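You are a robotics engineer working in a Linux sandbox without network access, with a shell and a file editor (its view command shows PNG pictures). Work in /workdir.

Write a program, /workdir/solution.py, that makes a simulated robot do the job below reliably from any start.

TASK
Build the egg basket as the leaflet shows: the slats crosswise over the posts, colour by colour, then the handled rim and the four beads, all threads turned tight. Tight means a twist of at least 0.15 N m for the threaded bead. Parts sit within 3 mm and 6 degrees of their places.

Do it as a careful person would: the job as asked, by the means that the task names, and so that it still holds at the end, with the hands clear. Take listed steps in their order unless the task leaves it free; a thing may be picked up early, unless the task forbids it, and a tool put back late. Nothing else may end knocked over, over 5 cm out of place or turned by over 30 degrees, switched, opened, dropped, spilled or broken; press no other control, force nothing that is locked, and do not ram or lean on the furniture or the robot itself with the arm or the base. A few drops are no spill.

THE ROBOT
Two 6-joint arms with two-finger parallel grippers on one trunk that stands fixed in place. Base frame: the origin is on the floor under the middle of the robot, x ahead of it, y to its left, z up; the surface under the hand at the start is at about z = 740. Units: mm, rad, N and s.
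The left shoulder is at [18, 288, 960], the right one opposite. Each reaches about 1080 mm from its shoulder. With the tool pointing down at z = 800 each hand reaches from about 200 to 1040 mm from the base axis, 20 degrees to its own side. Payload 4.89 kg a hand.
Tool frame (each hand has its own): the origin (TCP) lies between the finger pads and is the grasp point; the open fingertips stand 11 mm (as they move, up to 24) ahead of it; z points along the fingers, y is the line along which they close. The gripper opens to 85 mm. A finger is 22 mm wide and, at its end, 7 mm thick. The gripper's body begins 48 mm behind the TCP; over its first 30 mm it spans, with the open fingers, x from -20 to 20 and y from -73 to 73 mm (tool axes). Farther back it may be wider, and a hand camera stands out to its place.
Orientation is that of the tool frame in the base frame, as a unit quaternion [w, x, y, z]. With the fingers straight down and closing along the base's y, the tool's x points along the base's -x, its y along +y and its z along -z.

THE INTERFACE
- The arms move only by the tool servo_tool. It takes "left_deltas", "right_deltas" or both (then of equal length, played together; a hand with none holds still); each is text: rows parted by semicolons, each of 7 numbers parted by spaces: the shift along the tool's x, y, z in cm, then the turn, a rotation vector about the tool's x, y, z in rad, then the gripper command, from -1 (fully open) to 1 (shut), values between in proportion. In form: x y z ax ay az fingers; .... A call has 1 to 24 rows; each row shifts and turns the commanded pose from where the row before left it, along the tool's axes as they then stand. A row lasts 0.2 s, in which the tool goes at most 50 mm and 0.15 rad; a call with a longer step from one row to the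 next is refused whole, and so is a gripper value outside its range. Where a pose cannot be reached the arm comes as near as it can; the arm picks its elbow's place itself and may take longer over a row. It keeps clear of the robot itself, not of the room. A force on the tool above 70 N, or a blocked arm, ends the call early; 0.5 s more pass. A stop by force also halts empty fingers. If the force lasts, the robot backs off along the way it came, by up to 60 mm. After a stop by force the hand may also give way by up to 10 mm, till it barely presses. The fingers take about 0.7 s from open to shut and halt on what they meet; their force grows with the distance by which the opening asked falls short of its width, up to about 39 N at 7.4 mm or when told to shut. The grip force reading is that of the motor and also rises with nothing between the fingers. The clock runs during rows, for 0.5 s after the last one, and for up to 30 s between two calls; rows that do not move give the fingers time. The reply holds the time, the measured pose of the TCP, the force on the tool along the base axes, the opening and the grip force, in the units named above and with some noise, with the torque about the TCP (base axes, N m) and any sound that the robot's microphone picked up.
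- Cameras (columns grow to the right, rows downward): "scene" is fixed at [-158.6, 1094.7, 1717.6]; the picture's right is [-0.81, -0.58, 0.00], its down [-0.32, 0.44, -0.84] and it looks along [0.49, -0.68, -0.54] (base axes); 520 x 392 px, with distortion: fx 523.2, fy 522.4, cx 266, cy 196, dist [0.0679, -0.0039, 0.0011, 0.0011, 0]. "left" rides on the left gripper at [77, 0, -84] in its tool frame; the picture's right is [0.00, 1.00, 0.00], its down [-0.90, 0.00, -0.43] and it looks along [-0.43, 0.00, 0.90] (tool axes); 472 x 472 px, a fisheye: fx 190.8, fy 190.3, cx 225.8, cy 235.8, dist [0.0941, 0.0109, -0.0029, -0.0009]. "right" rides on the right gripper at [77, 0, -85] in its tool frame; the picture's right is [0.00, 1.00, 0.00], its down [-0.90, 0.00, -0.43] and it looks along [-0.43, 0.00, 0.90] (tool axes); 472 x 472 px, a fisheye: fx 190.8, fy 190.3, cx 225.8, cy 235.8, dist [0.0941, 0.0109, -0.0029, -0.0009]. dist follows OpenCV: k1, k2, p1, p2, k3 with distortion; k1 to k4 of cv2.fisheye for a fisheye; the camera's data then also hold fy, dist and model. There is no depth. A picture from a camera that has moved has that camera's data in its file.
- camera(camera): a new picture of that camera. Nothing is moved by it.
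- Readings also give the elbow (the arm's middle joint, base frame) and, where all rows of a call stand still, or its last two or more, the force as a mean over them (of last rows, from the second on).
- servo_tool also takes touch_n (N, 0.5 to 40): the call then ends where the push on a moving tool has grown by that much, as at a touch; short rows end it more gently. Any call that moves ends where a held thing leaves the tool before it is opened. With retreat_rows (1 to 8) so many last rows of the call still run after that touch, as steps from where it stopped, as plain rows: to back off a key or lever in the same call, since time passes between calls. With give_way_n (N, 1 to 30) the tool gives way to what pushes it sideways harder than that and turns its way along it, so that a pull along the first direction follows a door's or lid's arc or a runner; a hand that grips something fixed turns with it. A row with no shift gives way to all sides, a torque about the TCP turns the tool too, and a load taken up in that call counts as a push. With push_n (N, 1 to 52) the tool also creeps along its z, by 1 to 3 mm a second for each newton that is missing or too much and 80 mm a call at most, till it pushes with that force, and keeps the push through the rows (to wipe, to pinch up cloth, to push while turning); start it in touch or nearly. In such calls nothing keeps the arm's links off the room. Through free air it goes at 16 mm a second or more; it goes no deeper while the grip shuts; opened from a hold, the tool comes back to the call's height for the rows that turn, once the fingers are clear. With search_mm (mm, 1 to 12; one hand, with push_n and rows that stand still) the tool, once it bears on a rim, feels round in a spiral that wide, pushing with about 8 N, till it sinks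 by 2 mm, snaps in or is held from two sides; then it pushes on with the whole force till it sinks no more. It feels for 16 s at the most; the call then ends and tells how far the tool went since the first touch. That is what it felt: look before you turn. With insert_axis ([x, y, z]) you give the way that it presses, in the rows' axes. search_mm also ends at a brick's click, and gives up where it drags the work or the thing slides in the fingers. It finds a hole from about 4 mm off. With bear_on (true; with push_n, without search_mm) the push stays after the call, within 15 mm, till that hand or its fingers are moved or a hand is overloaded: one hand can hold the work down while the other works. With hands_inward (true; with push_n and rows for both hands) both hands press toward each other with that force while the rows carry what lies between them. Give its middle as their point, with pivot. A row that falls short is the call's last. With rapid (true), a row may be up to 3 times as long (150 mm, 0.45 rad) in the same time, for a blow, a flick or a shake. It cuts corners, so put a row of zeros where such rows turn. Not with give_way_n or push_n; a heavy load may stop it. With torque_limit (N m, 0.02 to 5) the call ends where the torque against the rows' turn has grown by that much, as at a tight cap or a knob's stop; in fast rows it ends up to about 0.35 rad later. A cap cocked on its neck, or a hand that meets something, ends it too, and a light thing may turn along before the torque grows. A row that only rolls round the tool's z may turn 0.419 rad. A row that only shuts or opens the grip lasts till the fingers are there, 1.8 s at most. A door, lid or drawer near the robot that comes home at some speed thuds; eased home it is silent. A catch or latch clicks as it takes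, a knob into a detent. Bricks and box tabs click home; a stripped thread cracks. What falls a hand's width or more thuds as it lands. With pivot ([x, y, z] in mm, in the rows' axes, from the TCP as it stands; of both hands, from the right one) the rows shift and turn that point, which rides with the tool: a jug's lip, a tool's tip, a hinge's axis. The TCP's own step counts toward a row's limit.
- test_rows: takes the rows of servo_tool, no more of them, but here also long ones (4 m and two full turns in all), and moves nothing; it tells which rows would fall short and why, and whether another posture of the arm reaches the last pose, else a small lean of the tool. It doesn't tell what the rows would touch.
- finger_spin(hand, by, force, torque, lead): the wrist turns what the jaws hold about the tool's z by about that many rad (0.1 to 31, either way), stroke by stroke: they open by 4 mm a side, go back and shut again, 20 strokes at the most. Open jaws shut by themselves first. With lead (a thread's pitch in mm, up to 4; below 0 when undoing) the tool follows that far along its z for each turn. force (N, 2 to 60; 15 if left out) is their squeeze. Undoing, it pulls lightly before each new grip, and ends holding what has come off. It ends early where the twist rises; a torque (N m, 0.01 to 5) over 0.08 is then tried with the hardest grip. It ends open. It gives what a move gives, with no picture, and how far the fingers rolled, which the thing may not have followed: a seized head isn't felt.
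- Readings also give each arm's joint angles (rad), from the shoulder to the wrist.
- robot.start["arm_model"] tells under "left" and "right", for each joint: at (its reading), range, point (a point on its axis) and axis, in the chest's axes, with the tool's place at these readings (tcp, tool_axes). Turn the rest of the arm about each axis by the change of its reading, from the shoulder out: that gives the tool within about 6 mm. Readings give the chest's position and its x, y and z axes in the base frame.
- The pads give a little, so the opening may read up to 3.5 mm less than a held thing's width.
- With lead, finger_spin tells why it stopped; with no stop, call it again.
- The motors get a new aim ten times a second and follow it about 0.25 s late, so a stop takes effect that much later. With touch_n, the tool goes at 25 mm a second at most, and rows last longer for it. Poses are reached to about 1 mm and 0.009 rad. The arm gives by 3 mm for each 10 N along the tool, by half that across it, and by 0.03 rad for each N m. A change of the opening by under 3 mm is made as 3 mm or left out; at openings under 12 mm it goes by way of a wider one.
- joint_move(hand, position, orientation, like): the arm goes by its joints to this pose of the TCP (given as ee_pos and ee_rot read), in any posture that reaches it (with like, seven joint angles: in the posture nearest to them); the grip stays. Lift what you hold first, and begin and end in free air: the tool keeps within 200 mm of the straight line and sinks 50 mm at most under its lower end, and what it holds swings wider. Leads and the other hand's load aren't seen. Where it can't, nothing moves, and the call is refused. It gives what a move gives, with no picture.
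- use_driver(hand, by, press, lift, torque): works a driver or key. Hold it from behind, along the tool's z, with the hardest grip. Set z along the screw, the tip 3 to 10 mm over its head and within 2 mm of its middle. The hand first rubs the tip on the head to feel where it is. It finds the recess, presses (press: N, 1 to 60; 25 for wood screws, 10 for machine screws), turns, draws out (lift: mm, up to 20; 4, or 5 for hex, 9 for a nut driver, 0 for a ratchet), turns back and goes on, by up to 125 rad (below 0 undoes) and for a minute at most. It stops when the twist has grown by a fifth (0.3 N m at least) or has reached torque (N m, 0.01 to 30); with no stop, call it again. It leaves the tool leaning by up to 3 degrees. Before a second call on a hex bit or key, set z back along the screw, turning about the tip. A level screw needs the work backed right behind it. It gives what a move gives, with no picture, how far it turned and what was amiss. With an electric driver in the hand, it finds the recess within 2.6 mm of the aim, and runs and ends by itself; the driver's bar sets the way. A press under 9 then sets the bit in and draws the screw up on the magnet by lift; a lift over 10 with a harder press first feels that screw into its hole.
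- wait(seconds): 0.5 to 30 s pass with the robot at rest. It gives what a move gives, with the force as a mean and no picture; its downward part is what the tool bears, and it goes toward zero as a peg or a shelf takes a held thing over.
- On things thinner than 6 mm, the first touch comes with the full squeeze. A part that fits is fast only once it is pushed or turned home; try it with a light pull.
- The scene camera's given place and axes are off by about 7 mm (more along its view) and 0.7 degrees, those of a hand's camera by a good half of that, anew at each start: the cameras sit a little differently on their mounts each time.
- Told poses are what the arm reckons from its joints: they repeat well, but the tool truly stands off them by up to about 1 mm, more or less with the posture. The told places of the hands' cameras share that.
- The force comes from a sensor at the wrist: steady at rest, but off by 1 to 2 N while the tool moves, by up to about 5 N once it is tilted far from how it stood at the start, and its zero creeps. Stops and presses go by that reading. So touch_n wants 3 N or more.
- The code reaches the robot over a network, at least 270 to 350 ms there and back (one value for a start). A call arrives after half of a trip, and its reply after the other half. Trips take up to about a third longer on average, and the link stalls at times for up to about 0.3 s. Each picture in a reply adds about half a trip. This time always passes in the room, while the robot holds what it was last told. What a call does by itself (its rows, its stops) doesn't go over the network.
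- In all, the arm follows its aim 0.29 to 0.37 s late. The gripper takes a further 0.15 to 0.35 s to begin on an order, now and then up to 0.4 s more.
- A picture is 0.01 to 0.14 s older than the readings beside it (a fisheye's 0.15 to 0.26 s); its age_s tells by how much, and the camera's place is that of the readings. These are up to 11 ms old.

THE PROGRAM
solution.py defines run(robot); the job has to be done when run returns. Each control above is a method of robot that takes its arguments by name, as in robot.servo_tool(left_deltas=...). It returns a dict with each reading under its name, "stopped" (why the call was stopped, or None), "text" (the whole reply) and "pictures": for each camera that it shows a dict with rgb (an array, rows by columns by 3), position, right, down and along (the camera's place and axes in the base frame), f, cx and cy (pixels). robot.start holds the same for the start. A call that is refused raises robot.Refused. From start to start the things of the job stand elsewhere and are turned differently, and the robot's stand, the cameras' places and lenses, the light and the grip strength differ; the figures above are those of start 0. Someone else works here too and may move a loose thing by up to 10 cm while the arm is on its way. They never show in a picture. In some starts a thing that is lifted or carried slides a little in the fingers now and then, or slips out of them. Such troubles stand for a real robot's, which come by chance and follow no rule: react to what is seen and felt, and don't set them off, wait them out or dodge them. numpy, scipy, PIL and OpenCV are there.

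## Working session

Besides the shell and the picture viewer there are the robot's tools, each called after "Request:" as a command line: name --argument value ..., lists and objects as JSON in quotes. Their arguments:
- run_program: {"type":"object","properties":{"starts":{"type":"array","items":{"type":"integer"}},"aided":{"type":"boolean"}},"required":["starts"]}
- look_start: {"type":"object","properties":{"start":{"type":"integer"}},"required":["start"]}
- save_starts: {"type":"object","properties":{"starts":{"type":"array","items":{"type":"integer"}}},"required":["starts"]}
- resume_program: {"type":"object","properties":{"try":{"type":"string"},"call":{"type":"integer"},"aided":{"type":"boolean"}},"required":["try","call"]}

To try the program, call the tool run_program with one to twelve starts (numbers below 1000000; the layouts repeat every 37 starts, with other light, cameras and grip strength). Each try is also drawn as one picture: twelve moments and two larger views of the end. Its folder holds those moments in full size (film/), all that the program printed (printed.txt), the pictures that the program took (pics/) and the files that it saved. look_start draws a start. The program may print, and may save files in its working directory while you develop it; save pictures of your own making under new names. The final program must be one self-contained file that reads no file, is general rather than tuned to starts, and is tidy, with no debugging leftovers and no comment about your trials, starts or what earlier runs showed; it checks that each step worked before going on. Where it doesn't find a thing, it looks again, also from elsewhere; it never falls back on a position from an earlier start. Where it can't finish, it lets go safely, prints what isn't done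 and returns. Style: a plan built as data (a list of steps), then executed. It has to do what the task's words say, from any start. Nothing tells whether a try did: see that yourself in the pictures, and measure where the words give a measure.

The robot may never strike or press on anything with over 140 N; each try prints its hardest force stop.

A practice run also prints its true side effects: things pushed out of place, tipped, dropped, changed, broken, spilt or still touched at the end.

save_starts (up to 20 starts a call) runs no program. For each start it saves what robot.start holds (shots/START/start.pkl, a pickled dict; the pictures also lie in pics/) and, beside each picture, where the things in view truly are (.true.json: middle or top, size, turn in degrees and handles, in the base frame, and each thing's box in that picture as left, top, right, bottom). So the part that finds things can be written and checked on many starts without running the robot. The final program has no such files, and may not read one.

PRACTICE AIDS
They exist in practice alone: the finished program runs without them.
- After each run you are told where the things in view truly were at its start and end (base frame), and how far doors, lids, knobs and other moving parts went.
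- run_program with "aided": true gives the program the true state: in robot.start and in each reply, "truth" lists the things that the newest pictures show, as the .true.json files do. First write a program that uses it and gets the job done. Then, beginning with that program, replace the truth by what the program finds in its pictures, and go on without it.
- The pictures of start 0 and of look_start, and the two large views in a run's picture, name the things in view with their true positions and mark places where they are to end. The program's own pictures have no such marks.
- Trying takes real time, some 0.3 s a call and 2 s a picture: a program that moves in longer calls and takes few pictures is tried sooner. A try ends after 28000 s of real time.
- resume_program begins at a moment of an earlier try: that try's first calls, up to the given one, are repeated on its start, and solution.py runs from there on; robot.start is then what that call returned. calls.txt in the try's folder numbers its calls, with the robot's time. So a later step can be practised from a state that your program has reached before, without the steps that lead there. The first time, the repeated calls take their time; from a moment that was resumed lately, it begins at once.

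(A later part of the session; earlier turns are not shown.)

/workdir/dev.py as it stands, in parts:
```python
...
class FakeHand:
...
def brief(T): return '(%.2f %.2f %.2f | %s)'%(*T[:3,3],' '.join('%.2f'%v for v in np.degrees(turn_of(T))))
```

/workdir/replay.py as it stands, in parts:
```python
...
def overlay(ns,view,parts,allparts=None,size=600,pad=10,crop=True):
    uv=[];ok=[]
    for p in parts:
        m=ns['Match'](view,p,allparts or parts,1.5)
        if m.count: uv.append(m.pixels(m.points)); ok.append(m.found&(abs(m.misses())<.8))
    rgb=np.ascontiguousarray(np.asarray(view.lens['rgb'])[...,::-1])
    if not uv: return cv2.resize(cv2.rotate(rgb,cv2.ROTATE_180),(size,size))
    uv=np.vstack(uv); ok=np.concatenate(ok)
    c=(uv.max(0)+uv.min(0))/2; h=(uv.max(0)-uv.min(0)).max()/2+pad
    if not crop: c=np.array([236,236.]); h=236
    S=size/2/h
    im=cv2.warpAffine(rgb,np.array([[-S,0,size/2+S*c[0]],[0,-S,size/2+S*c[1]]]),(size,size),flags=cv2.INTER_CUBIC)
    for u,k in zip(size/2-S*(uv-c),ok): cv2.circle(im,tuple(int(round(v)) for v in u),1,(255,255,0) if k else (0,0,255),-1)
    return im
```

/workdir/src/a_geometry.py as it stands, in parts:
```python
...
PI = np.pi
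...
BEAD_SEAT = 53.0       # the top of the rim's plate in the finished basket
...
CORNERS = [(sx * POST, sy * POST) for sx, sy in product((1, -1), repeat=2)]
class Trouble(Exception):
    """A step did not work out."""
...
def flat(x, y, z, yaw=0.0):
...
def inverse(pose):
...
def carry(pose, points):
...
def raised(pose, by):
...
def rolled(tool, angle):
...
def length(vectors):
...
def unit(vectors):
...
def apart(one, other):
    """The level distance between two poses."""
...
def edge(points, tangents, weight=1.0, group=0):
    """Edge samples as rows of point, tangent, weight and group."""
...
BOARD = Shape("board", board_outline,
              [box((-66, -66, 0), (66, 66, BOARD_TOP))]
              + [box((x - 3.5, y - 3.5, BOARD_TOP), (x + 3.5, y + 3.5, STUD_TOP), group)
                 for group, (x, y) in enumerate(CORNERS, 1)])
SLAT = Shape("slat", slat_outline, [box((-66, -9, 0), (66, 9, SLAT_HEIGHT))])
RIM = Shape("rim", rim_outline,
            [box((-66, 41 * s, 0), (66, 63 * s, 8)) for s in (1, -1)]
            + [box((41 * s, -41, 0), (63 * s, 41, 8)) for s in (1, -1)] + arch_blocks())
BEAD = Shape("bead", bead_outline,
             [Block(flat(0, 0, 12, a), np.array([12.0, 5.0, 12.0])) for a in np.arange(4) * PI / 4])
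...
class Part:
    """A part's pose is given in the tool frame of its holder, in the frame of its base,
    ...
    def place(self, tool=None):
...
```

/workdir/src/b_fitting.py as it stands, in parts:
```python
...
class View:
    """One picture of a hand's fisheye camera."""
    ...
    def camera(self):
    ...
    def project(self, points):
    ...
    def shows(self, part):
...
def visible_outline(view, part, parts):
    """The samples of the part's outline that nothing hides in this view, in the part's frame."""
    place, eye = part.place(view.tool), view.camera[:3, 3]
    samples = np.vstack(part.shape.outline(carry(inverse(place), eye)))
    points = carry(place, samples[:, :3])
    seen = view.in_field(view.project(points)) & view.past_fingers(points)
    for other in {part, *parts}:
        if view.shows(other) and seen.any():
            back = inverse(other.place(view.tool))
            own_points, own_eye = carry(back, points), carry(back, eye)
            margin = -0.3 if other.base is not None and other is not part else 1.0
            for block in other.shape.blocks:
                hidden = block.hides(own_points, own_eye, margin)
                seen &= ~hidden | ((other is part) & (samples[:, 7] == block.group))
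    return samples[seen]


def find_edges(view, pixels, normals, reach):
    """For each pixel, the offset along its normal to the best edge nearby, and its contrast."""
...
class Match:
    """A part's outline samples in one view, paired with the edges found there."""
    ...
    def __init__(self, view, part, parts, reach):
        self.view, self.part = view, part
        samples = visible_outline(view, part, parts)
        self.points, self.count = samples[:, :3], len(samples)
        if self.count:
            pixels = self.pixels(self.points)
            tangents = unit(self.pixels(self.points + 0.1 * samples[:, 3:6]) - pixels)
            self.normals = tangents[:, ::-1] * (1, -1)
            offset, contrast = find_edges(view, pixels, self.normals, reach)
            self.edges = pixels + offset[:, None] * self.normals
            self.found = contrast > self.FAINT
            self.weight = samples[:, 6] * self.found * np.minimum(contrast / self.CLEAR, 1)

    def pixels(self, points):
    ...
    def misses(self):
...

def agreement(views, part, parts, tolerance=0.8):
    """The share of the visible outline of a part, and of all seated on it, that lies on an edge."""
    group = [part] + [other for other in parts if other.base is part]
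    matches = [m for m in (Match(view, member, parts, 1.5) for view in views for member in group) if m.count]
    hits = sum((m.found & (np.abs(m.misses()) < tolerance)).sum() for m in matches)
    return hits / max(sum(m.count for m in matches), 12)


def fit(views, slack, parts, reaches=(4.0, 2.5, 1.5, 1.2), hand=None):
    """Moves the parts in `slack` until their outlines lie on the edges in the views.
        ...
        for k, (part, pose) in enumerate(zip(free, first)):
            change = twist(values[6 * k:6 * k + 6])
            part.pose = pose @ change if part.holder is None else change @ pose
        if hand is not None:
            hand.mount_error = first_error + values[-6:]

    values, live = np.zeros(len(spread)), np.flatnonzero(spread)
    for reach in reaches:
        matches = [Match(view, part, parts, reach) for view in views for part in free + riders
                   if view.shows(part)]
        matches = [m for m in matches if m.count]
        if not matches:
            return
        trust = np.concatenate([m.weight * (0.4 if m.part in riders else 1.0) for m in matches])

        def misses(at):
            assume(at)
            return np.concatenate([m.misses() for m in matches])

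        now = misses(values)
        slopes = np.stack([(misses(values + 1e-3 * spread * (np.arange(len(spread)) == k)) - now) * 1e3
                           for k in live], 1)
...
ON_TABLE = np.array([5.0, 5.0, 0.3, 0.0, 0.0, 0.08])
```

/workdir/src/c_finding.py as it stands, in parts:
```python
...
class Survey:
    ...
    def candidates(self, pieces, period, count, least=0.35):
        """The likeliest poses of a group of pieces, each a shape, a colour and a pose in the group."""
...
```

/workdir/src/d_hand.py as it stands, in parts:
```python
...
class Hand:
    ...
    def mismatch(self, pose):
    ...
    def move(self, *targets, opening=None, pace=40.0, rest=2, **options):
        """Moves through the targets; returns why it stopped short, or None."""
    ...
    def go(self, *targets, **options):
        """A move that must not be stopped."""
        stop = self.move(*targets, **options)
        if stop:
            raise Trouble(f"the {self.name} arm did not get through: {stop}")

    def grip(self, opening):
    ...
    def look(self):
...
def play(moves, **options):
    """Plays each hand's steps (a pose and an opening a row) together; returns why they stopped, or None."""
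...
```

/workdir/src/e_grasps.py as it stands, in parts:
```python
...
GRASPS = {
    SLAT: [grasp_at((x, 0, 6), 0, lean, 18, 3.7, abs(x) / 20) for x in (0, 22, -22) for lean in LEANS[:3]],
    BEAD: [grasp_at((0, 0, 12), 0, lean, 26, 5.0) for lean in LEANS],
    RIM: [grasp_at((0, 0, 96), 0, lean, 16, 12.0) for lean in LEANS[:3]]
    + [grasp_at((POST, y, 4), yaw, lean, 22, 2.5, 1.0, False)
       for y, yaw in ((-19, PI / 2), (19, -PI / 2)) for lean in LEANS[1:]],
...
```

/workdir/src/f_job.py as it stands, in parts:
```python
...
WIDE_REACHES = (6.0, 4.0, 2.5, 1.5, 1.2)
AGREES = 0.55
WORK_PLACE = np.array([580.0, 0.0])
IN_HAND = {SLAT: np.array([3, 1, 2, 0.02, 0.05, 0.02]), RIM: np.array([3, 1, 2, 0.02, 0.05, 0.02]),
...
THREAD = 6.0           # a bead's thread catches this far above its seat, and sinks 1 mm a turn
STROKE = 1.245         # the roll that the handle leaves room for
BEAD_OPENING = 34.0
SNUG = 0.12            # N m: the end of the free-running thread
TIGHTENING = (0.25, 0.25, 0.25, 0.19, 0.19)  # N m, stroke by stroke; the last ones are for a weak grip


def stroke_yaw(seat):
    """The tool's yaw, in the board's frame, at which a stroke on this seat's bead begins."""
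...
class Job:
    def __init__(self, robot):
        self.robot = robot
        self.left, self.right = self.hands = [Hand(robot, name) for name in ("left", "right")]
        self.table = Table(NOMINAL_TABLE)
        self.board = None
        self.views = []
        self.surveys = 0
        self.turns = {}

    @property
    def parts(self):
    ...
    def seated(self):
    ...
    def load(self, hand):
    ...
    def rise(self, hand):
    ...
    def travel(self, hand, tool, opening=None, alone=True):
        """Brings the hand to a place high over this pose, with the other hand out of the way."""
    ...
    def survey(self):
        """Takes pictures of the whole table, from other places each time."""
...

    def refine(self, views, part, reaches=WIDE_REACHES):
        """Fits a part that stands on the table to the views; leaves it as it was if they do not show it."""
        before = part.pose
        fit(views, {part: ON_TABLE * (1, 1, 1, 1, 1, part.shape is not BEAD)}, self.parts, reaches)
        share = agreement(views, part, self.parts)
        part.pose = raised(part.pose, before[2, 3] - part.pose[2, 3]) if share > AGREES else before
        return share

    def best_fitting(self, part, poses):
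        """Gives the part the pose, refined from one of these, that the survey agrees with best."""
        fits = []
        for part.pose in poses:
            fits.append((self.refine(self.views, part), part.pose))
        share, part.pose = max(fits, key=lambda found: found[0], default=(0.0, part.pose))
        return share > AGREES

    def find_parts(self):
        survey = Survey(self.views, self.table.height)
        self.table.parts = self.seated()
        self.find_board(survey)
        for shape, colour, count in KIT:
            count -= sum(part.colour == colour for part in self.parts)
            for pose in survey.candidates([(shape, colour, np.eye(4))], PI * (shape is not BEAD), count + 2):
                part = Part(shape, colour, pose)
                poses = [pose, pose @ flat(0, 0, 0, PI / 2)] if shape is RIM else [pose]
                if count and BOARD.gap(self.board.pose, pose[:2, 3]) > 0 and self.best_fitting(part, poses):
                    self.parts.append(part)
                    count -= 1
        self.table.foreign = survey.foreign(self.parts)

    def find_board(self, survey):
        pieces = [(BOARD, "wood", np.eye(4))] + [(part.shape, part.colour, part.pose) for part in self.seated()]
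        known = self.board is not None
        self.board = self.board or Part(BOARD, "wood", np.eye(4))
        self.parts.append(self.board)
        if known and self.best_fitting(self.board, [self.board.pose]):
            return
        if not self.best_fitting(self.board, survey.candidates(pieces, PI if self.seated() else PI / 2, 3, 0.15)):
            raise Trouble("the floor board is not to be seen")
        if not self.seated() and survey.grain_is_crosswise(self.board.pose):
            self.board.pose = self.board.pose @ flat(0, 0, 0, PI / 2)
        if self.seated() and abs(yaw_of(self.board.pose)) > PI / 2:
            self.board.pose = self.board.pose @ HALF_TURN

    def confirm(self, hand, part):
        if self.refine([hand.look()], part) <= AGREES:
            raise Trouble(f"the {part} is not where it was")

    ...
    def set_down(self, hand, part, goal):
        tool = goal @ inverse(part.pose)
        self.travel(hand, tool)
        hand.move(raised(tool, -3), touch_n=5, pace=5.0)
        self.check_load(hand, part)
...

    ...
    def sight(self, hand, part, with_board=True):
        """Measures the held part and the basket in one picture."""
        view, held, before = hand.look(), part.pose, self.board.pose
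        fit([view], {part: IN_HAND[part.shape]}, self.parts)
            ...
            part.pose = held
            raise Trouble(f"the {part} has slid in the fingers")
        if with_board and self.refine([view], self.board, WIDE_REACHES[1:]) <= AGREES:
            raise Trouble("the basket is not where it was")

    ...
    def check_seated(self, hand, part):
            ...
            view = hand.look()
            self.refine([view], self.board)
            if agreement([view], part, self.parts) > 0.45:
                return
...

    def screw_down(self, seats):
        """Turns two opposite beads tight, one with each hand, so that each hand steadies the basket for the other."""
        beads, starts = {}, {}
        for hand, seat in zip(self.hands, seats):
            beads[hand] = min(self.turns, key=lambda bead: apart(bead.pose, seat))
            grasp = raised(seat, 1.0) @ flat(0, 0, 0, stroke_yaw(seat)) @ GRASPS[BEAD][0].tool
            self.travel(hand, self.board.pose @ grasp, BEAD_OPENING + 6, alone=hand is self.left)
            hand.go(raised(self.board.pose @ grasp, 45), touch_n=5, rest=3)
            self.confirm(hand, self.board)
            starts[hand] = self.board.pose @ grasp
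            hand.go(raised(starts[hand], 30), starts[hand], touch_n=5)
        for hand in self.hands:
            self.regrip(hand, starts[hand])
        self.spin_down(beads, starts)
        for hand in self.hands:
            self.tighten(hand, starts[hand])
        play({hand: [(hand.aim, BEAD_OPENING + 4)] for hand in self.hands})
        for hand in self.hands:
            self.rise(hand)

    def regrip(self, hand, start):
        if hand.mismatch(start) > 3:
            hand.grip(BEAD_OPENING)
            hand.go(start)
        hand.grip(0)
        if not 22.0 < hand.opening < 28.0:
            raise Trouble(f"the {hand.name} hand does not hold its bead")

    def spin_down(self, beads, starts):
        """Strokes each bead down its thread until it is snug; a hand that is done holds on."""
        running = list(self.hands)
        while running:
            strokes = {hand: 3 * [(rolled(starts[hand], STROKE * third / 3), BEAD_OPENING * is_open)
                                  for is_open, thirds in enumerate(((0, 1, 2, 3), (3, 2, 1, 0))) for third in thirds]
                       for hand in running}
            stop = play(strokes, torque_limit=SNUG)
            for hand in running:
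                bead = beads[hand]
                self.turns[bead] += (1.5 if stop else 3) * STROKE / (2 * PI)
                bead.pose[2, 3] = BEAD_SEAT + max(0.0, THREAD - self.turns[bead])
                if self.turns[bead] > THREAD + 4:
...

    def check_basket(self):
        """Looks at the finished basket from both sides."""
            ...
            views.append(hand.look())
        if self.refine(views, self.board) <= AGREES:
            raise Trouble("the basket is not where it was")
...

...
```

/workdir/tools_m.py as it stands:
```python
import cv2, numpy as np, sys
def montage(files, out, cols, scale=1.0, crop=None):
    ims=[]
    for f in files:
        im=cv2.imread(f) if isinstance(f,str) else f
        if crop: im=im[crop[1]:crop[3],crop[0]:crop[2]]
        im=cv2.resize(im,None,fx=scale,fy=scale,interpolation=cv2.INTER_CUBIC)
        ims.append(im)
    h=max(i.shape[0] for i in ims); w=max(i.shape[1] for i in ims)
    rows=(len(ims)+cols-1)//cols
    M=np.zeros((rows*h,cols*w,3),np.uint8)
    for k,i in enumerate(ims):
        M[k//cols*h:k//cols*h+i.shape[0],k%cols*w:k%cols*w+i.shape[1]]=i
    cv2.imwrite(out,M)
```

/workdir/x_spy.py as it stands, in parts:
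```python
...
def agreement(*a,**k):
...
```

```bash
cd /workdir && cat >> dev.py <<'EOF'
SH={s.name:s for s in(BOARD,SLAT,RIM,BEAD)}
def scene(s):
    h=FakeHand.__new__(FakeHand); h.name=s['name']; h.pose=s['pose']; h.mount=s['mount']; h.mount_error=s['err']; h.opening=s['opening']
    parts=[Part(SH[n],c,p.copy(),h if held else None) for n,c,p,held,b in s['parts']]
    board=[p for p in parts if p.shape is BOARD][0]
    for p,q in zip(parts,s['parts']):
        if q[4]: p.base=board
    return View(s['lens'],h),parts,parts[s['idx']]
def snaps(pat='*'):
    return [s for f in sorted(glob.glob(f'/workdir/tmp/snap_{pat}.pkl')) for s in pickle.load(open(f,'rb'))]
EOF
cat > q2.py <<'EOF'
from dev import *
import sys
rng=np.random.default_rng(0)
S=[s for s in snaps() if s['parts'][s['idx']][0]=='board']
S=S[int(sys.argv[1])::2]
def feats(v,part,parts):
    rows=[]
    for m in [part]+[o for o in parts if o.base is part]:
        sm=visible_outline(v,m,parts)
        if not len(sm): continue
        P=carry(m.place(v.tool),sm[:,:3]); px=v.project(P); t=unit(v.project(carry(m.place(v.tool),sm[:,:3]+.1*sm[:,3:6]))-px); nrm=t[:,::-1]*(1,-1)
        off,con=find_edges(v,px,nrm,2.5); off2,con2=find_edges(v,px,nrm,1.5)
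        scale=v.lens['f']/length(P-v.camera[:3,3])
        rows.append(np.column_stack([off,con,off2,con2,scale,sm[:,6],np.full(len(sm),['board','slat','rim','bead'].index(m.shape.name))]))
    return np.vstack(rows) if rows else np.zeros((0,7))
out=[]
for s in S:
    v,parts,b=scene(s); p0=b.pose
    fit([v],{b:ON_TABLE},parts,WIDE_REACHES); ref=b.pose; out.append((s['run'],s['call'],s['ctx'],0,0.,feats(v,b,parts)))
    for k in range(3):
        d=(6,12,40)[k]; a=rng.uniform(0,7)
        b.pose=ref@flat(d*np.cos(a),d*np.sin(a),0,rng.normal()*.06)
        fit([v],{b:ON_TABLE},parts,WIDE_REACHES)
        e=length(carry(b.pose,[(*c,0) for c in CORNERS])-carry(ref,[(*c,0) for c in CORNERS])).max()
        out.append((s['run'],s['call'],s['ctx'],d,e,feats(v,b,parts)))
pickle.dump(out,open(f'tmp/feat{sys.argv[1]}.pkl','wb'))
EOF
time (python q2.py 0 & python q2.py 1; wait)
cat > q3.py <<'EOF'
import pickle,numpy as np
O=pickle.load(open('tmp/feat0.pkl','rb'))+pickle.load(open('tmp/feat1.pkl','rb'))
for d in(6,12,40): print(d,np.mean([o[4]<1 for o in O if o[3]==d]))
def ms(name,f):
    T=sorted((f(o[5]),o[0][9:],o[1]) for o in O if o[3]==0); F=np.sort([f(o[5]) for o in O if o[4]>3])
    print(name,'true',' '.join('%.2f(%s:%d)'%t for t in T[:6]),'med %.2f'%T[len(T)//2][0],'| false med %.2f 90%% %.2f 97%% %.2f max %.2f'%(np.median(F),*np.percentile(F,[90,97]),F[-1]))
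ms('old',lambda r:((r[:,3]>.025)&(abs(r[:,2])<.8)).mean())
for c in(.025,.05,.08,.12):
  for t0,t1 in((.8,0),(.5,.5),(.5,.8)):
    ms(f'c{c} t{t0}+{t1}',lambda r:(((r[:,1]>c)&(abs(r[:,0])<t0+t1*r[:,4]))*r[:,5]**2).sum()/(r[:,5]**2).sum())
EOF
python q3.py
```

```text
6 0.47058823529411764
12 0.0196078431372549
40 0.0
old true 0.42(2:292) 0.45(4:238) 0.47(10:278) 0.47(4:344) 0.49(2:241) 0.51(10:165) med 0.82 | false med 0.40 90% 0.54 97% 0.62 max 0.72
c0.025 t0.8+0 true 0.24(2:292) 0.29(10:165) 0.36(4:344) 0.39(2:241) 0.41(10:278) 0.44(10:202) med 0.83 | false med 0.35 90% 0.53 97% 0.61 max 0.69
c0.025 t0.5+0.5 true 0.30(2:292) 0.31(10:165) 0.39(4:344) 0.44(10:278) 0.46(2:241) 0.49(10:202) med 0.86 | false med 0.40 90% 0.56 97% 0.65 max 0.73
c0.025 t0.5+0.8 true 0.37(10:165) 0.39(2:292) 0.49(4:344) 0.51(10:202) 0.55(10:278) 0.55(2:241) med 0.90 | false med 0.49 90% 0.64 97% 0.72 max 0.77
c0.05 t0.8+0 true 0.22(2:292) 0.27(10:165) 0.33(4:344) 0.37(2:241) 0.39(10:278) 0.43(10:202) med 0.82 | false med 0.26 90% 0.45 97% 0.56 max 0.63
c0.05 t0.5+0.5 true 0.27(2:292) 0.29(10:165) 0.36(4:344) 0.42(2:241) 0.43(10:278) 0.48(10:202) med 0.85 | false med 0.29 90% 0.49 97% 0.58 max 0.66
c0.05 t0.5+0.8 true 0.34(10:165) 0.35(2:292) 0.44(4:344) 0.50(10:202) 0.52(2:241) 0.53(10:278) med 0.89 | false med 0.34 90% 0.55 97% 0.63 max 0.71
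c0.08 t0.8+0 true 0.21(2:292) 0.25(10:165) 0.30(4:344) 0.33(2:241) 0.35(10:202) 0.37(10:278) med 0.79 | false med 0.21 90% 0.41 97% 0.51 max 0.56
c0.08 t0.5+0.5 true 0.25(2:292) 0.27(10:165) 0.33(4:344) 0.38(2:241) 0.39(10:202) 0.40(10:278) med 0.82 | false med 0.24 90% 0.44 97% 0.53 max 0.59
c0.08 t0.5+0.8 true 0.31(10:165) 0.32(2:292) 0.41(4:344) 0.41(10:202) 0.45(2:241) 0.51(10:278) med 0.86 | false med 0.27 90% 0.49 97% 0.58 max 0.64
c0.12 t0.8+0 true 0.20(2:292) 0.23(10:165) 0.28(10:202) 0.28(4:344) 0.30(2:241) 0.33(10:278) med 0.73 | false med 0.18 90% 0.38 97% 0.47 max 0.56
c0.12 t0.5+0.5 true 0.23(2:292) 0.25(10:165) 0.31(4:344) 0.31(10:202) 0.34(2:241) 0.37(10:278) med 0.75 | false med 0.20 90% 0.39 97% 0.48 max 0.58
c0.12 t0.5+0.8 true 0.29(10:165) 0.30(2:292) 0.32(10:202) 0.38(4:344) 0.39(2:241) 0.46(10:278) med 0.78 | false med 0.23 90% 0.43 97% 0.53 max 0.61
real	0m45.801s
user	1m28.418s
sys	0m0.533s
```

```bash
cd /workdir && sed -i 's/cv2.circle(im,tuple(int(round(v)) for v in u),1,(255,255,0) if k else (0,0,255),-1)/cv2.circle(im,tuple(int(round(v)) for v in u),2,(255,0,0) if k else (0,0,255),-1)/' dev.py replay.py && cat > q4.py <<'EOF'
from dev import *
want=[('2',292),('4',238),('10',278),('4',344),('2',241),('10',165)]
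ims=[]
for s in snaps():
    if (s['run'][9:],s['call']) in want:
        v,parts,b=scene(s); p0=b.pose; res=[]
        for dx,dy in[(0,0),(2,0),(-2,0),(0,2),(0,-2)]:
          for R in((4,2.5,1.5,1.2),(2.5,1.5,1.2)):
            b.pose=p0@flat(dx,dy,0); fit([v],{b:ON_TABLE},parts,R); res.append((agreement([v],b,parts),b.pose))
        print(s['run'],s['call'],s['ctx'],'run %.2f'%s['share'],brief(inverse(p0)@s['after']),[round(r[0],2) for r in res])
        a,b.pose=max(res,key=lambda r:r[0]); print('   best',brief(inverse(p0)@b.pose))
        ims.append(overlay(v,[p for p in parts if p is b or p.base is b],parts,size=560))
cv2.imwrite('tmp/a.png',np.vstack([np.hstack(ims[:3]),np.hstack(ims[3:])]))
EOF
python q4.py | sed 's/np.float64//g'
```

```text
012_start10 165 check_seated run 0.51 (0.00 0.00 0.00 | 0.00 0.00 0.00) [(0.53), (0.71), (0.51), (0.71), (0.73), (0.8), (0.51), (0.5), (0.7), (0.71)]
   best (-1.16 -0.47 0.23 | 0.00 0.00 0.25)
012_start10 278 check_seated run 0.47 (0.00 -0.00 0.00 | 0.00 0.00 -0.00) [(0.47), (0.82), (0.81), (0.81), (0.81), (0.81), (0.47), (0.81), (0.47), (0.81)]
   best (-0.51 1.00 -0.10 | 0.00 0.00 0.14)
012_start2 241 sight run 0.80 (-0.67 -0.73 0.00 | 0.00 0.00 0.01) [(0.8), (0.8), (0.49), (0.71), (0.8), (0.8), (0.49), (0.49), (0.78), (0.78)]
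   best (-0.67 -0.73 -0.16 | 0.00 0.00 0.01)
012_start2 292 sight run 0.58 (1.18 0.91 0.00 | 0.00 0.00 -1.15) [(0.58), (0.8), (0.52), (0.69), (0.6), (0.8), (0.44), (0.56), (0.72), (0.8)]
   best (-0.41 -0.32 -0.10 | 0.00 0.00 0.29)
012_start4 238 sight run 0.44 (0.00 0.00 0.00 | 0.00 0.00 0.00) [(0.44), (0.72), (0.45), (0.45), (0.71), (0.71), (0.45), (0.44), (0.46), (0.71)]
   best (-0.03 0.04 -0.00 | 0.00 0.00 0.96)
012_start4 344 check_seated run 0.47 (-0.00 0.00 0.00 | 0.00 0.00 -0.00) [(0.49), (0.85), (0.47), (0.85), (0.85), (0.85), (0.48), (0.85), (0.47), (0.53)]
   best (-0.08 0.40 0.00 | 0.00 0.00 0.34)
```

View /workdir/tmp/a.png

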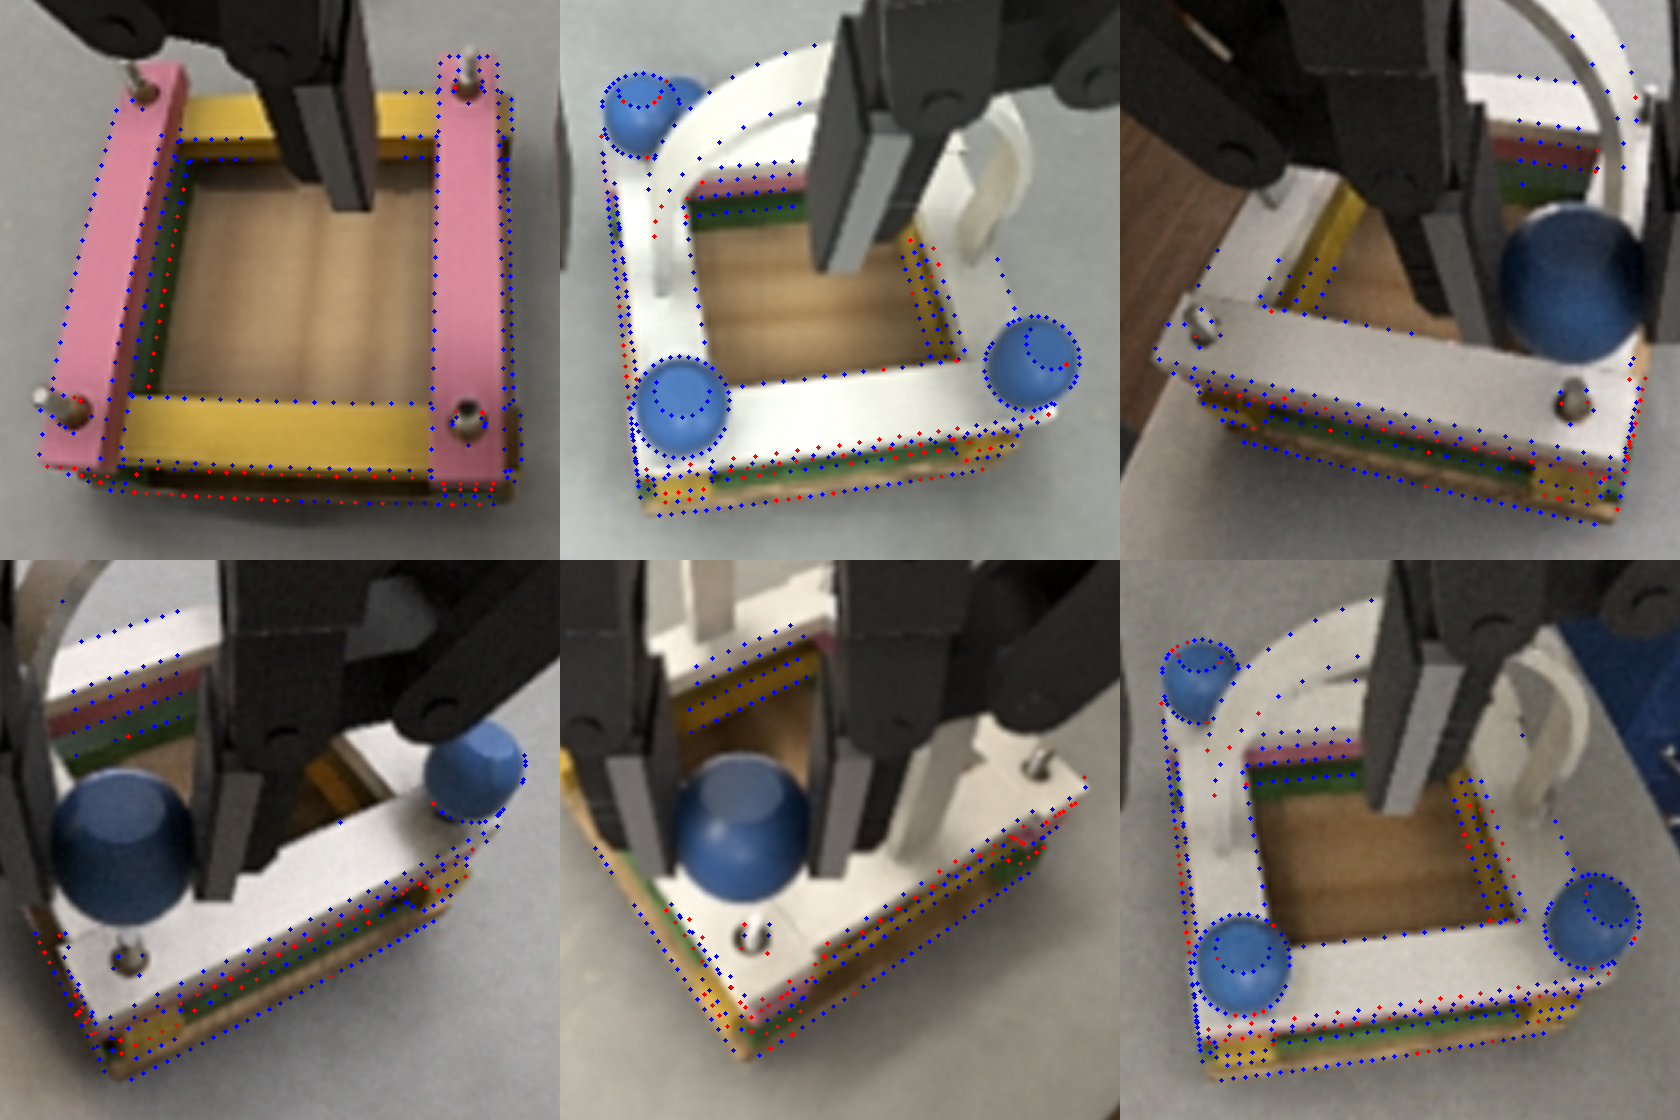

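```bash
cd /workdir && python - <<'EOF'
import re
p='src/b_fitting.py'; s=open(p).read()
s=s.replace("""            margin = -0.3 if other.base is not None and other is not part else 1.0
""","""            built = other is not part and (other.base is not None or other is part.base)
            margin = -0.3 if built else 1.0
""")
s=s.replace("""            self.found = contrast > self.FAINT
            self.weight = samples[:, 6] * self.found * np.minimum(contrast / self.CLEAR, 1)
""","""            self.worth = samples[:, 6]
            self.clarity = (contrast > self.FAINT) * np.minimum(contrast / self.CLEAR, 1)
""")
s=s.replace("""            pixels = self.pixels(self.points)
            tangents""","""            self.expected = pixels = self.pixels(self.points)
            tangents""")
a=s.index("def agreement"); b=s.index("def fit")
s=s[:a]+'''def match_all(views, group, parts, reach):
    """Matches for a group of parts; a sample counts for little where a neighbouring edge could be taken for its own."""
    matches = []
    for view in views:
        own = [m for m in (Match(view, part, parts, reach) for part in group if view.shows(part)) if m.count]
        for m in own:
            way = np.vstack([other.expected for other in own]) - m.expected[:, None]
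            parallel = np.abs(m.normals @ np.vstack([other.normals for other in own]).T) > 0.97
            across = np.abs((way * m.normals[:, None]).sum(-1))
            beside = parallel & (across > 0.8) & (across < reach + 1.5) & (length(way) < reach + 6)
            m.worth = m.worth * np.where(beside.any(1), CROWDED, 1.0)
        matches += own
    return matches

CROWDED=0.3
def agreement(views, part, parts, tolerance=0.8):
    """The share of the visible outline of a part, and of all seated on it, that lies on an edge."""
    matches = match_all(views, [part] + [other for other in parts if other.base is part], parts, 1.5)
    hits = sum(m.worth ** 2 @ (np.sqrt(m.clarity) * (np.abs(m.misses()) < tolerance)) for m in matches)
    return hits / max(sum(m.worth @ m.worth for m in matches), 10)


'''+s[b:]
s=s.replace("""        matches = [Match(view, part, parts, reach) for view in views for part in free + riders
                   if view.shows(part)]
        matches = [m for m in matches if m.count]
""","""        matches = match_all(views, free + riders, parts, reach)
""")
s=s.replace("m.weight * (0.4 if m.part in riders else 1.0)","m.worth * m.clarity * (RIDER if m.part in riders else 1.0)")
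s+="RIDER=0.4\n"
open(p,'w').write(s)
for f in('dev.py','replay.py'):
    s=open(f).read().replace("m.found&(abs","(m.clarity>0)&(abs"); open(f,'w').write(s)
EOF
cat > q2.py <<'EOF'
import dev,sys
from dev import *
for a in sys.argv[1:]: k,v=a.split('='); setattr(dev,k,eval(v))
rng=np.random.default_rng(0)
S=[s for s in snaps() if s['parts'][s['idx']][0]=='board' and (s['run'],s['call'])!=('012_start4',82)]
C=[(*c,0) for c in CORNERS]
conv={0:[],3:[],6:[],12:[]}; T=[];F=[]
for s in S:
    v,parts,b=scene(s); p0=b.pose; res=[]
    for d in(0,3,6,12):
        a=rng.uniform(0,7); b.pose=p0@flat(d*np.cos(a),d*np.sin(a),0,rng.normal()*d*.005)
        fit([v],{b:ON_TABLE},parts,dev.WIDE_REACHES); res.append((agreement([v],b,parts),b.pose,d))
    b.pose=p0; fit([v],{b:ON_TABLE},parts,(2.5,1.5,1.2)); res.append((agreement([v],b,parts),b.pose,None))
    best=max(res,key=lambda r:r[0]); T.append((round(best[0],2),s['run'][9:],s['call']))
    for ag,p,d in res:
        e=length(carry(p,C)-carry(best[1],C)).max()
        conv.setdefault(d,[]).append(e<.7)
        if e>2.5: F.append(ag)
print(sys.argv[1:],{d:round(np.mean(c),2) for d,c in conv.items()},'true',[(float(a),b,c) for a,b,c in sorted(T)[:4]],'med',sorted(T)[len(T)//2][0],'false',np.percentile(F,[50,90,97,100]).round(2))
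EOF
time (python q2.py CROWDED=1.0 & python q2.py CROWDED=0.3; wait; python q2.py CROWDED=0.15 & python q2.py CROWDED=0.3 RIDER=0.8; wait) 2>&1 | sed 's/np.float64//g'
```

```text
['CROWDED=1.0'] {0: (0.93), 3: (0.84), 6: (0.57), 12: (0.05), None: (0.98)} true [(0.61, '10', 175), (0.73, '10', 341), (0.75, '4', 238), (0.76, '2', 260)] med 0.87 false [0.41 0.55 0.6  0.69]
['CROWDED=0.3'] {0: (0.97), 3: (0.97), 6: (0.82), 12: (0.08), None: (0.99)} true [(0.64, '10', 253), (0.78, '2', 105), (0.78, '2', 260), (0.79, '10', 91)] med 0.91 false [0.42 0.61 0.68 0.72]
['CROWDED=0.15'] {0: (0.97), 3: (0.97), 6: (0.84), 12: (0.1), None: (0.98)} true [(0.63, '10', 253), (0.78, '2', 105), (0.8, '10', 72), (0.8, '2', 222)] med 0.91 false [0.42 0.61 0.68 0.78]
['CROWDED=0.3', 'RIDER=0.8'] {0: (1.0), 3: (1.0), 6: (0.91), 12: (0.1), None: (0.99)} true [(0.78, '2', 105), (0.83, '10', 72), (0.84, '10', 91), (0.84, '10', 341)] med 0.92 false [0.44 0.62 0.69 0.71]
real	4m5.295s
user	8m3.327s
sys	0m1.403s
```

```bash
cd /workdir && python - <<'EOF'
p='src/b_fitting.py'; s=open(p).read()
s=s.replace("\nCROWDED=0.3\n","\n\n").replace("CROWDED, 1.0","0.3, 1.0").replace("RIDER=0.4\n","").replace("(RIDER if","(0.8 if")
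open(p,'w').write(s)
EOF
cat > q5.py <<'EOF'
from dev import *
rng=np.random.default_rng(0)
S=[s for s in snaps() if s['parts'][s['idx']][0]!='board']
T={};F={};H={}
for s in S:
    v,parts,b=scene(s); p0=b.pose; sl={b:ON_TABLE*(1,1,1,1,1,b.shape is not BEAD)}
    fit([v],sl,parts,WIDE_REACHES); ref=b.pose; T.setdefault(b.shape.name,[]).append((round(float(agreement([v],b,parts)),2),s['run'][9:],s['call']))
    for d in(8,15,30,60):
        a=rng.uniform(0,7); b.pose=p0@flat(d*np.cos(a),d*np.sin(a),0,rng.normal()*.1); fit([v],sl,parts,WIDE_REACHES)
        if apart(b.pose,ref)>2.5: F.setdefault(b.shape.name,[]).append(agreement([v],b,parts))
for k in T: print(k,sorted(T[k])[:5],np.percentile(F[k],[50,90,97,100]).round(2))
for s in snaps():
    v,parts,b=scene(s)
    for p in parts:
        if p.holder: H.setdefault(p.shape.name,[]).append(round(float(agreement([v],p,parts)),2))
for k in H: print('held',k,sorted(H[k])[:8])
EOF
python q5.py & (cat t6.py | head -40); wait
```

```text
from dev import *
import sys
from cam0 import pics
def load(n,run='011'):
    st=pickle.load(open(f'shots/{n}/start.pkl','rb')); H={k:FakeHand(k,st) for k in('left','right')}
    P=pics(f'runs/{run}_start{n}'); V=[View(p,H[p['name']]) for p in P]
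    tr={}
    for p in P:
        for t in p['truth'] or []: tr[(t['name'],tuple(t['centre']))]=t
    return H,V,list(tr.values())
NAMES={'board':'basket floor board','slat':'basket slat','rim':'handled basket rim','bead':'threaded bead'}
def err(shape,pose,tr,period):
    t=min([t for t in tr if t['name']==NAMES[shape.name]],key=lambda t:length(t['centre'][:2]-pose[:2,3]))
    return length(t['centre'][:2]-pose[:2,3]),(np.degrees(wrap(yaw_of(pose)-np.radians(t['yaw']),period)) if period else 0)
if __name__=='__main__':
  ims=[]
  for n in range(12):
    H,V,tr=load(n); t0=time.time()
    S=Survey(V,740.); out=[]; parts=[]
    for shape,colour,period,count in((BOARD,'wood',PI/2,1),(SLAT,'green',PI,2),(SLAT,'yellow',PI,2),(SLAT,'pink',PI,2),(RIM,'white',PI/2,1),(BEAD,'blue',0,4)):
        C=S.candidates([(shape,colour,np.eye(4))],period,count+2,.25)
        def sc(p):
            i,b=stencils(shape,flat(0,0,0,yaw_of(p))); c=tuple(np.round((p[:2,3]-GRID[0,0])/CELL).astype(int))
            return cv2.filter2D(S.plan()[colour],-1,i-b)[c]*(.5+.5*cv2.filter2D(S.plan()['table'],-1,b)[c])
        out.append(colour[:2]+':'+' '.join('%.2f(%.0f)'%(sc(p),err(shape,p,tr,period)[0]) for p in C))
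        parts+=[Part(shape,colour,p) for p in C[:count]]
        if shape is BOARD:
            p=C[0]@flat(0,0,0,PI/2*S.grain_is_crosswise(C[0])); out.append('grain %.0f'%err(shape,p,tr,PI)[1])
    print(n,' '.join(out),'%.1fs'%(time.time()-t0))
    pl=S.plan(); im=np.zeros((*GRID.shape[:2],3))
    for c,bgr in dict(green=(0,200,0),yellow=(0,220,220),pink=(200,100,255),blue=(255,0,0),wood=(0,60,120),white=(255,255,255),table=(110,110,110)).items(): im+=pl[c][...,None]*bgr
    f=S.foreign(parts); im[(f>0)&(f<5)]=(0,0,255)
    ims.append(np.clip(im,0,255).astype(np.uint8)[::-1,::-1])
  montage(ims,'tmp/m.png',4,.9)
slat [(0.02, '3', 56), (0.23, '2', 119), (0.91, '2', 58), (0.91, '4', 107), (0.93, '2', 56)] [0.3  0.71 0.76 0.81]
rim [(0.93, '3', 196), (0.94, '3', 188), (0.97, '4', 210), (0.97, '4', 214), (0.98, '2', 195)] [0.3  0.51 0.64 0.67]
bead [(0.8, '2', 254), (0.81, '2', 235), (0.84, '2', 216), (0.85, '10', 283), (0.86, '2', 286)] [0.28 0.42 0.5  0.59]
held slat [0.56, 0.84, 0.84, 0.9, 0.91, 0.93, 0.93, 0.94]
held rim [0.97, 0.97, 0.98, 0.98]
held bead [0.59, 0.86, 0.86, 0.89, 0.9, 0.93, 0.93, 0.95]
```

```bash
cd /workdir && head -c 1500 x_res.py; echo; head -c 1200 x4.py; python - <<'EOF'
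import pickle
for s in(2,3,4,10):
    log,st=pickle.load(open(f'runs/012_start{s}/log2.pkl','rb'))
    print(s,[max(c.get(h+'_gripper_force',0) for n,k,c in log) for h in('left','right')])
EOF
tail -3 runs/012_start10/calls.txt; sed -n '296,300p' runs/012_start10/calls.txt | cut -c1-150
```

```text
def resumed(robot,start_no,errs):
    st=pickle.load(open(f'/workdir/shots/{start_no}/start.pkl','rb')); now=robot.start
    robot.start=st; L,R=Hand(robot,'left'),Hand(robot,'right'); robot.start=now
    o=robot.wait(seconds=.5)
    for h,e in zip((L,R),errs):
        h.note(o); h.aim=h.pose; h.asked=h.opening; h.mount_error=np.array(e)
    return L,R
def run(robot):
    robot=Spy(robot)
    try: trial(robot)
    finally: robot.save()
ERR0=[[1.2974,2.4635,-.86,.0012,.0069,.0022],[.9348,-2.1088,-7.7235,.0006,.002,-.0035]]
HALF=flat(0,0,0,PI); T=740.
mk=lambda s,c,x,y,a: Part(s,c,flat(x,y,T,np.radians(a)))
def park(h): h.move(raised(h.aim,max(0,930-h.aim[2,3])),flat(520,430*h.side,980)@DOWN,opening=OPEN)
def pick(h,p,z,w,parts):
    g=flat(0,0,z)@DOWN
    if p.shape is not BEAD: p.pose=p.pose if abs(h.roll(p.pose@g))<PI/2 else p.pose@HALF
    h.move(flat(*(p.pose@g)[:2,3],930,yaw_of(p.pose))@DOWN,raised(p.pose@g,40),opening=w)
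    v=h.look(); fit([v],{p:ON_TABLE*[1,1,1,1,1,p.shape is not BEAD]},parts); print('pick',p,brief(p.pose),agreement([v],p,parts))
    h.move(p.pose@g,touch_n=5); h.grip(0); print('  grip',h.opening,h.force)
    p.pose=inverse(h.pose)@p.pose; p.holder=h; print('  expect',brief(p.pose))
    h.move(raised(h.aim,15),pace=15,rest=0); h.move(raised(h.aim,930-h.aim[2,3]))
def basket(x,y,a):
    board=mk(BOARD,'wood',x,y,a); parts=[board]
    for k in range(6):
        parts.append(Part(SLAT,'',flat(0,0,9+12*(k//2),PI/2*(k//2%2))@flat(0,POST*(1 if k%2 else -1),0

import pickle
class Spy:
    def __init__(s,robot): s.r=robot; s.start=robot.start; s.Refused=robot.Refused; s.log=[]; s.truth=robot.start.get('truth'); s.t=0
    def __getattr__(s,n):
        f=getattr(s.r,n)
        def g(**k):
            o=f(**k); s.log.append((n,k,o)); s.t=o.get('t',s.t)
            if o.get('truth'): s.truth=o['truth']
            if o.get('stopped') and 'as much as was asked' not in o['stopped']: print('  STOP',len(s.log),o['stopped'][:300])
            return o
        return g
    def save(s): pickle.dump(s.log,open('log.pkl','wb'))
def brief(T): return '(%.2f %.2f %.2f | %s)'%(*T[:3,3],' '.join('%.2f'%v for v in np.degrees(turn_of(T))))
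def resumed(robot,start_no,errs):
    st=pickle.load(open(f'/workdir/shots/{start_no}/start.pkl','rb')); now=robot.start
    robot.start=st; L,R=Hand(robot,'left'),Hand(robot,'right'); robot.start=now
    o=robot.wait(seconds=.5)
    for h,e in zip((L,R),errs):
        h.note(o); h.aim=h.pose; h.asked=h.opening; h.mount_error=np.array(e)
    return L,R
def run(robot):
    robot=Spy(robot)
    try: trial(robot)
    finally: robot.save()
ERR0=[[1.2974,2.4635,-.86,.0012,.0069,.0022],[.9348,-2.1088,-7.7235,.0006,.002,-.0035]]2 [33.6, 33.7]
3 [31.5, 31.7]
4 [44.7, 44.5]
10 [22.6, 22.3]
385 1017.6 s servo_tool
386 1018.9 s servo_tool
387 1022.4 s servo_tool
296 663.2 s servo_tool
297 664.9 s servo_tool
298 665.2 s camera
299 669.1 s servo_tool
300 672.8 s servo_tool
```

```bash
cd /workdir && python - <<'EOF'
import pickle
log=pickle.load(open('runs/010_start0/log.pkl','rb')); print([max(c.get(h+'_gripper_force',0) for n,k,c in log) for h in('left','right')])
p='src/f_job.py'; s=open(p).read()
def sub(a,b):
    global s
    assert s.count(a)==1,(s.count(a),a); s=s.replace(a,b)
sub("""SNUG = 0.12            # N m: the end of the free-running thread
TIGHTENING = (0.25, 0.25, 0.25, 0.19, 0.19)  # N m, stroke by stroke; the last ones are for a weak grip
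""","""SNUG = 0.16            # N m: ends the quick strokes
TIGHT = 0.15           # N m
""")
sub("""        self.turns = {}
""","""        self.turns = {}
        self.tight = set()
""")
a=s.index("    def screw_down"); b=s.index("    def check_basket")
s=s[:a]+'''    def screw_down(self, seats):
        """Turns two opposite beads tight, one with each hand, so that each hand steadies the basket for the other."""
        beads, starts = {}, {}
        for hand, seat in zip(self.hands, seats):
            beads[hand] = min(self.turns, key=lambda bead: apart(bead.pose, seat))
            grasp = raised(seat, 1.0) @ flat(0, 0, 0, stroke_yaw(seat)) @ GRASPS[BEAD][0].tool
            self.travel(hand, self.board.pose @ grasp, BEAD_OPENING + 6, alone=hand is self.left)
            hand.go(raised(self.board.pose @ grasp, 45), touch_n=5, rest=3)
            self.confirm(hand, self.board)
            starts[hand] = self.board.pose @ grasp
            hand.go(raised(starts[hand], 30), starts[hand], touch_n=5)
        for hand in self.hands:
            self.regrip(hand, starts[hand])
        while loose := [hand for hand in self.hands if beads[hand] not in self.tight]:
            snug = self.spin(loose, beads, starts)
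            for hand in loose if snug else ():
                self.regrip(hand, starts[hand])
            for hand in snug:
                if self.tighten(hand, starts[hand]):
                    self.tight.add(beads[hand])
                    beads[hand].pose[2, 3] = BEAD_SEAT
        play({hand: [(hand.aim, BEAD_OPENING + 4)] for hand in self.hands})
        for hand in self.hands:
            self.rise(hand)

    def regrip(self, hand, start):
        if hand.mismatch(start) > 3:
            hand.grip(BEAD_OPENING)
            hand.go(start)
        hand.grip(0)
        if not 22.0 < hand.opening < 28.0:
            raise Trouble(f"the {hand.name} hand does not hold its bead")

    def spin(self, hands, beads, starts):
        """Gives each of these hands' beads three quick strokes; returns the hands whose bead may be snug."""
        thirds = [(third, 0.0) for third in range(4)] + [(3 - third, BEAD_OPENING) for third in range(4)]
        stop = play({hand: 3 * [(rolled(starts[hand], STROKE * third / 3), opening) for third, opening in thirds]
                     for hand in hands}, torque_limit=SNUG) or ""
        if stop and "torque" not in stop:
            raise Trouble(f"the strokes were stopped: {stop}")
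        for bead in map(beads.get, hands):
            self.turns[bead] += (1.5 if stop else 3) * STROKE / (2 * PI)
            bead.pose[2, 3] = BEAD_SEAT + max(0.0, THREAD - self.turns[bead])
            if self.turns[bead] > THREAD + 4:
                self.turns[bead] = 0.0
                raise Trouble("a bead turns without getting tight")
        return [hand for hand in hands if hand.name in stop or self.turns[beads[hand]] > THREAD + 1]

    def tighten(self, hand, start):
        """Turns the bead on in small steps and reads the twist at rest after each; tells whether it is tight.

        The arm may spring back after a step, so a low reading says little and only high ones count.
        """
        twists = []
        for _ in range(3):
            for step in range(1, 11):
                hand.go(*[rolled(start, STROKE * (step - rest) / 10) for rest in (0.5, 0)])
                twists.append(hand.torque[2])
                if twists[-1] > TIGHT + 0.07 or sum(twist > TIGHT + 0.02 for twist in twists) >= 3:
                    return True
                if step == 5 and max(twists) < 0.06:
                    break
            self.regrip(hand, start)
            if max(twists) < 0.06:
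                break
        return False

'''+s[b:]
sub('''    def refine(self, views, part, reaches=WIDE_REACHES):
        """Fits a part that stands on the table to the views; leaves it as it was if they do not show it."""
        before = part.pose
        fit(views, {part: ON_TABLE * (1, 1, 1, 1, 1, part.shape is not BEAD)}, self.parts, reaches)
        share = agreement(views, part, self.parts)
        part.pose = raised(part.pose, before[2, 3] - part.pose[2, 3]) if share > AGREES else before
        return share

    def best_fitting(self, part, poses):
        """Gives the part the pose, refined from one of these, that the survey agrees with best."""
        fits = []
        for part.pose in poses:
            fits.append((self.refine(self.views, part), part.pose))
        share, part.pose = max(fits, key=lambda found: found[0], default=(0.0, part.pose))
        return share > AGREES
''','''    def best_fit(self, views, part, poses, enough=1.0):
        """Fits a part that stands on the table to the views, starting from each pose in turn.

        Tells whether the views show it; if not, the part keeps its pose.
        """
        best_share, best_pose = AGREES, part.pose
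        for pose in poses:
            part.pose = pose
            fit(views, {part: ON_TABLE * (1, 1, 1, 1, 1, part.shape is not BEAD)}, self.parts, WIDE_REACHES)
            share = agreement(views, part, self.parts)
            if share > best_share:
                best_share, best_pose = share, raised(part.pose, pose[2, 3] - part.pose[2, 3])
            if share > enough:
                break
        part.pose = best_pose
        return best_share > AGREES

    def track(self, views, part):
        """Measures a part anew near its known place."""
        return self.best_fit(views, part, [part.pose @ flat(x, y, 0) for x, y in NUDGES], 0.82)
''')
sub("AGREES = 0.55\n","NUDGES = [(0, 0), (8, 0), (-8, 0), (0, 8), (0, -8)]\nAGREES = 0.65\n")
sub("self.best_fitting(part, poses)","self.best_fit(self.views, part, poses)")
sub("self.best_fitting(self.board, [self.board.pose])","self.track(self.views, self.board)")
sub("""        if not self.best_fitting(self.board, survey.candidates(pieces, PI if self.seated() else PI / 2, 3, 0.15)):
""","""        poses = survey.candidates(pieces, PI if self.seated() else PI / 2, 3, 0.15)
        if not self.best_fit(self.views, self.board, poses):
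""")
sub("if self.refine([hand.look()], part) <= AGREES:","if not self.track([hand.look()], part):")
sub("self.refine([view], self.board, WIDE_REACHES[1:]) <= AGREES:","not self.track([view], self.board):")
sub("            self.refine([view], self.board)\n","            self.track([view], self.board)\n")
sub("if self.refine(views, self.board) <= AGREES:","if not self.track(views, self.board):")
sub("view, held, before = hand.look(), part.pose, self.board.pose","view, held = hand.look(), part.pose")
sub("hand.move(raised(tool, -3), touch_n=5, pace=5.0)","hand.go(raised(tool, 5), touch_n=5, pace=5.0, rest=0)\n        hand.move(raised(tool, -8), touch_n=5, pace=4.0)")
open(p,'w').write(s)

p='src/d_hand.py'; s=open(p).read()
sub('''        """A move that must not be stopped."""
        stop = self.move(*targets, **options)
        if stop:
''','''        """A move that must get through. The force reading jumps at times, so a touch has to be felt twice."""
        stop = self.move(*targets, **options)
        if stop and "as much as was asked" in stop:
            stop = self.move(targets[-1], **options)
        if stop:
''')
open(p,'w').write(s)
EOF
sed -n 1,5p /dev/null; grep -h 'stop ' runs/012_start2/diag.txt | head -2; python - <<'EOF'
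import pickle
log,st=pickle.load(open('/workdir/runs/012_start2/log2.pkl','rb'))
print({c['stopped'][18:] for n,k,c in log if c.get('stopped')})
EOF
```

```text
[39.7, 39.6]
[18 45]   stop stopped in row 16 (left hand): the force on the tool changed by as much as was asked; the 
[50 127]   stop stopped in row 24 (left hand): the force on the tool changed by as much as was asked; the 
{"left hand): the force on the tool changed by as much as was asked; the commanded pose now lies on the row's line, as far along as the tool got", "(right hand): the force on the tool changed by as much as was asked; the commanded pose now lies on the row's line, as far along as the tool got", '(right hand): the torque grew by the amount asked; the commanded pose is now the measured one', '(left hand): the torque grew by the amount asked; the commanded pose is now the measured one', 'right hand): the torque grew by the amount asked; the commanded pose is now the measured one', 'left hand): the torque grew by the amount asked; the commanded pose is now the measured one', "(left hand): the force on the tool changed by as much as was asked; the commanded pose now lies on the row's line, as far along as the tool got", "right hand): the force on the tool changed by as much as was asked; the commanded pose now lies on the row's line, as far along as the tool got"}
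```

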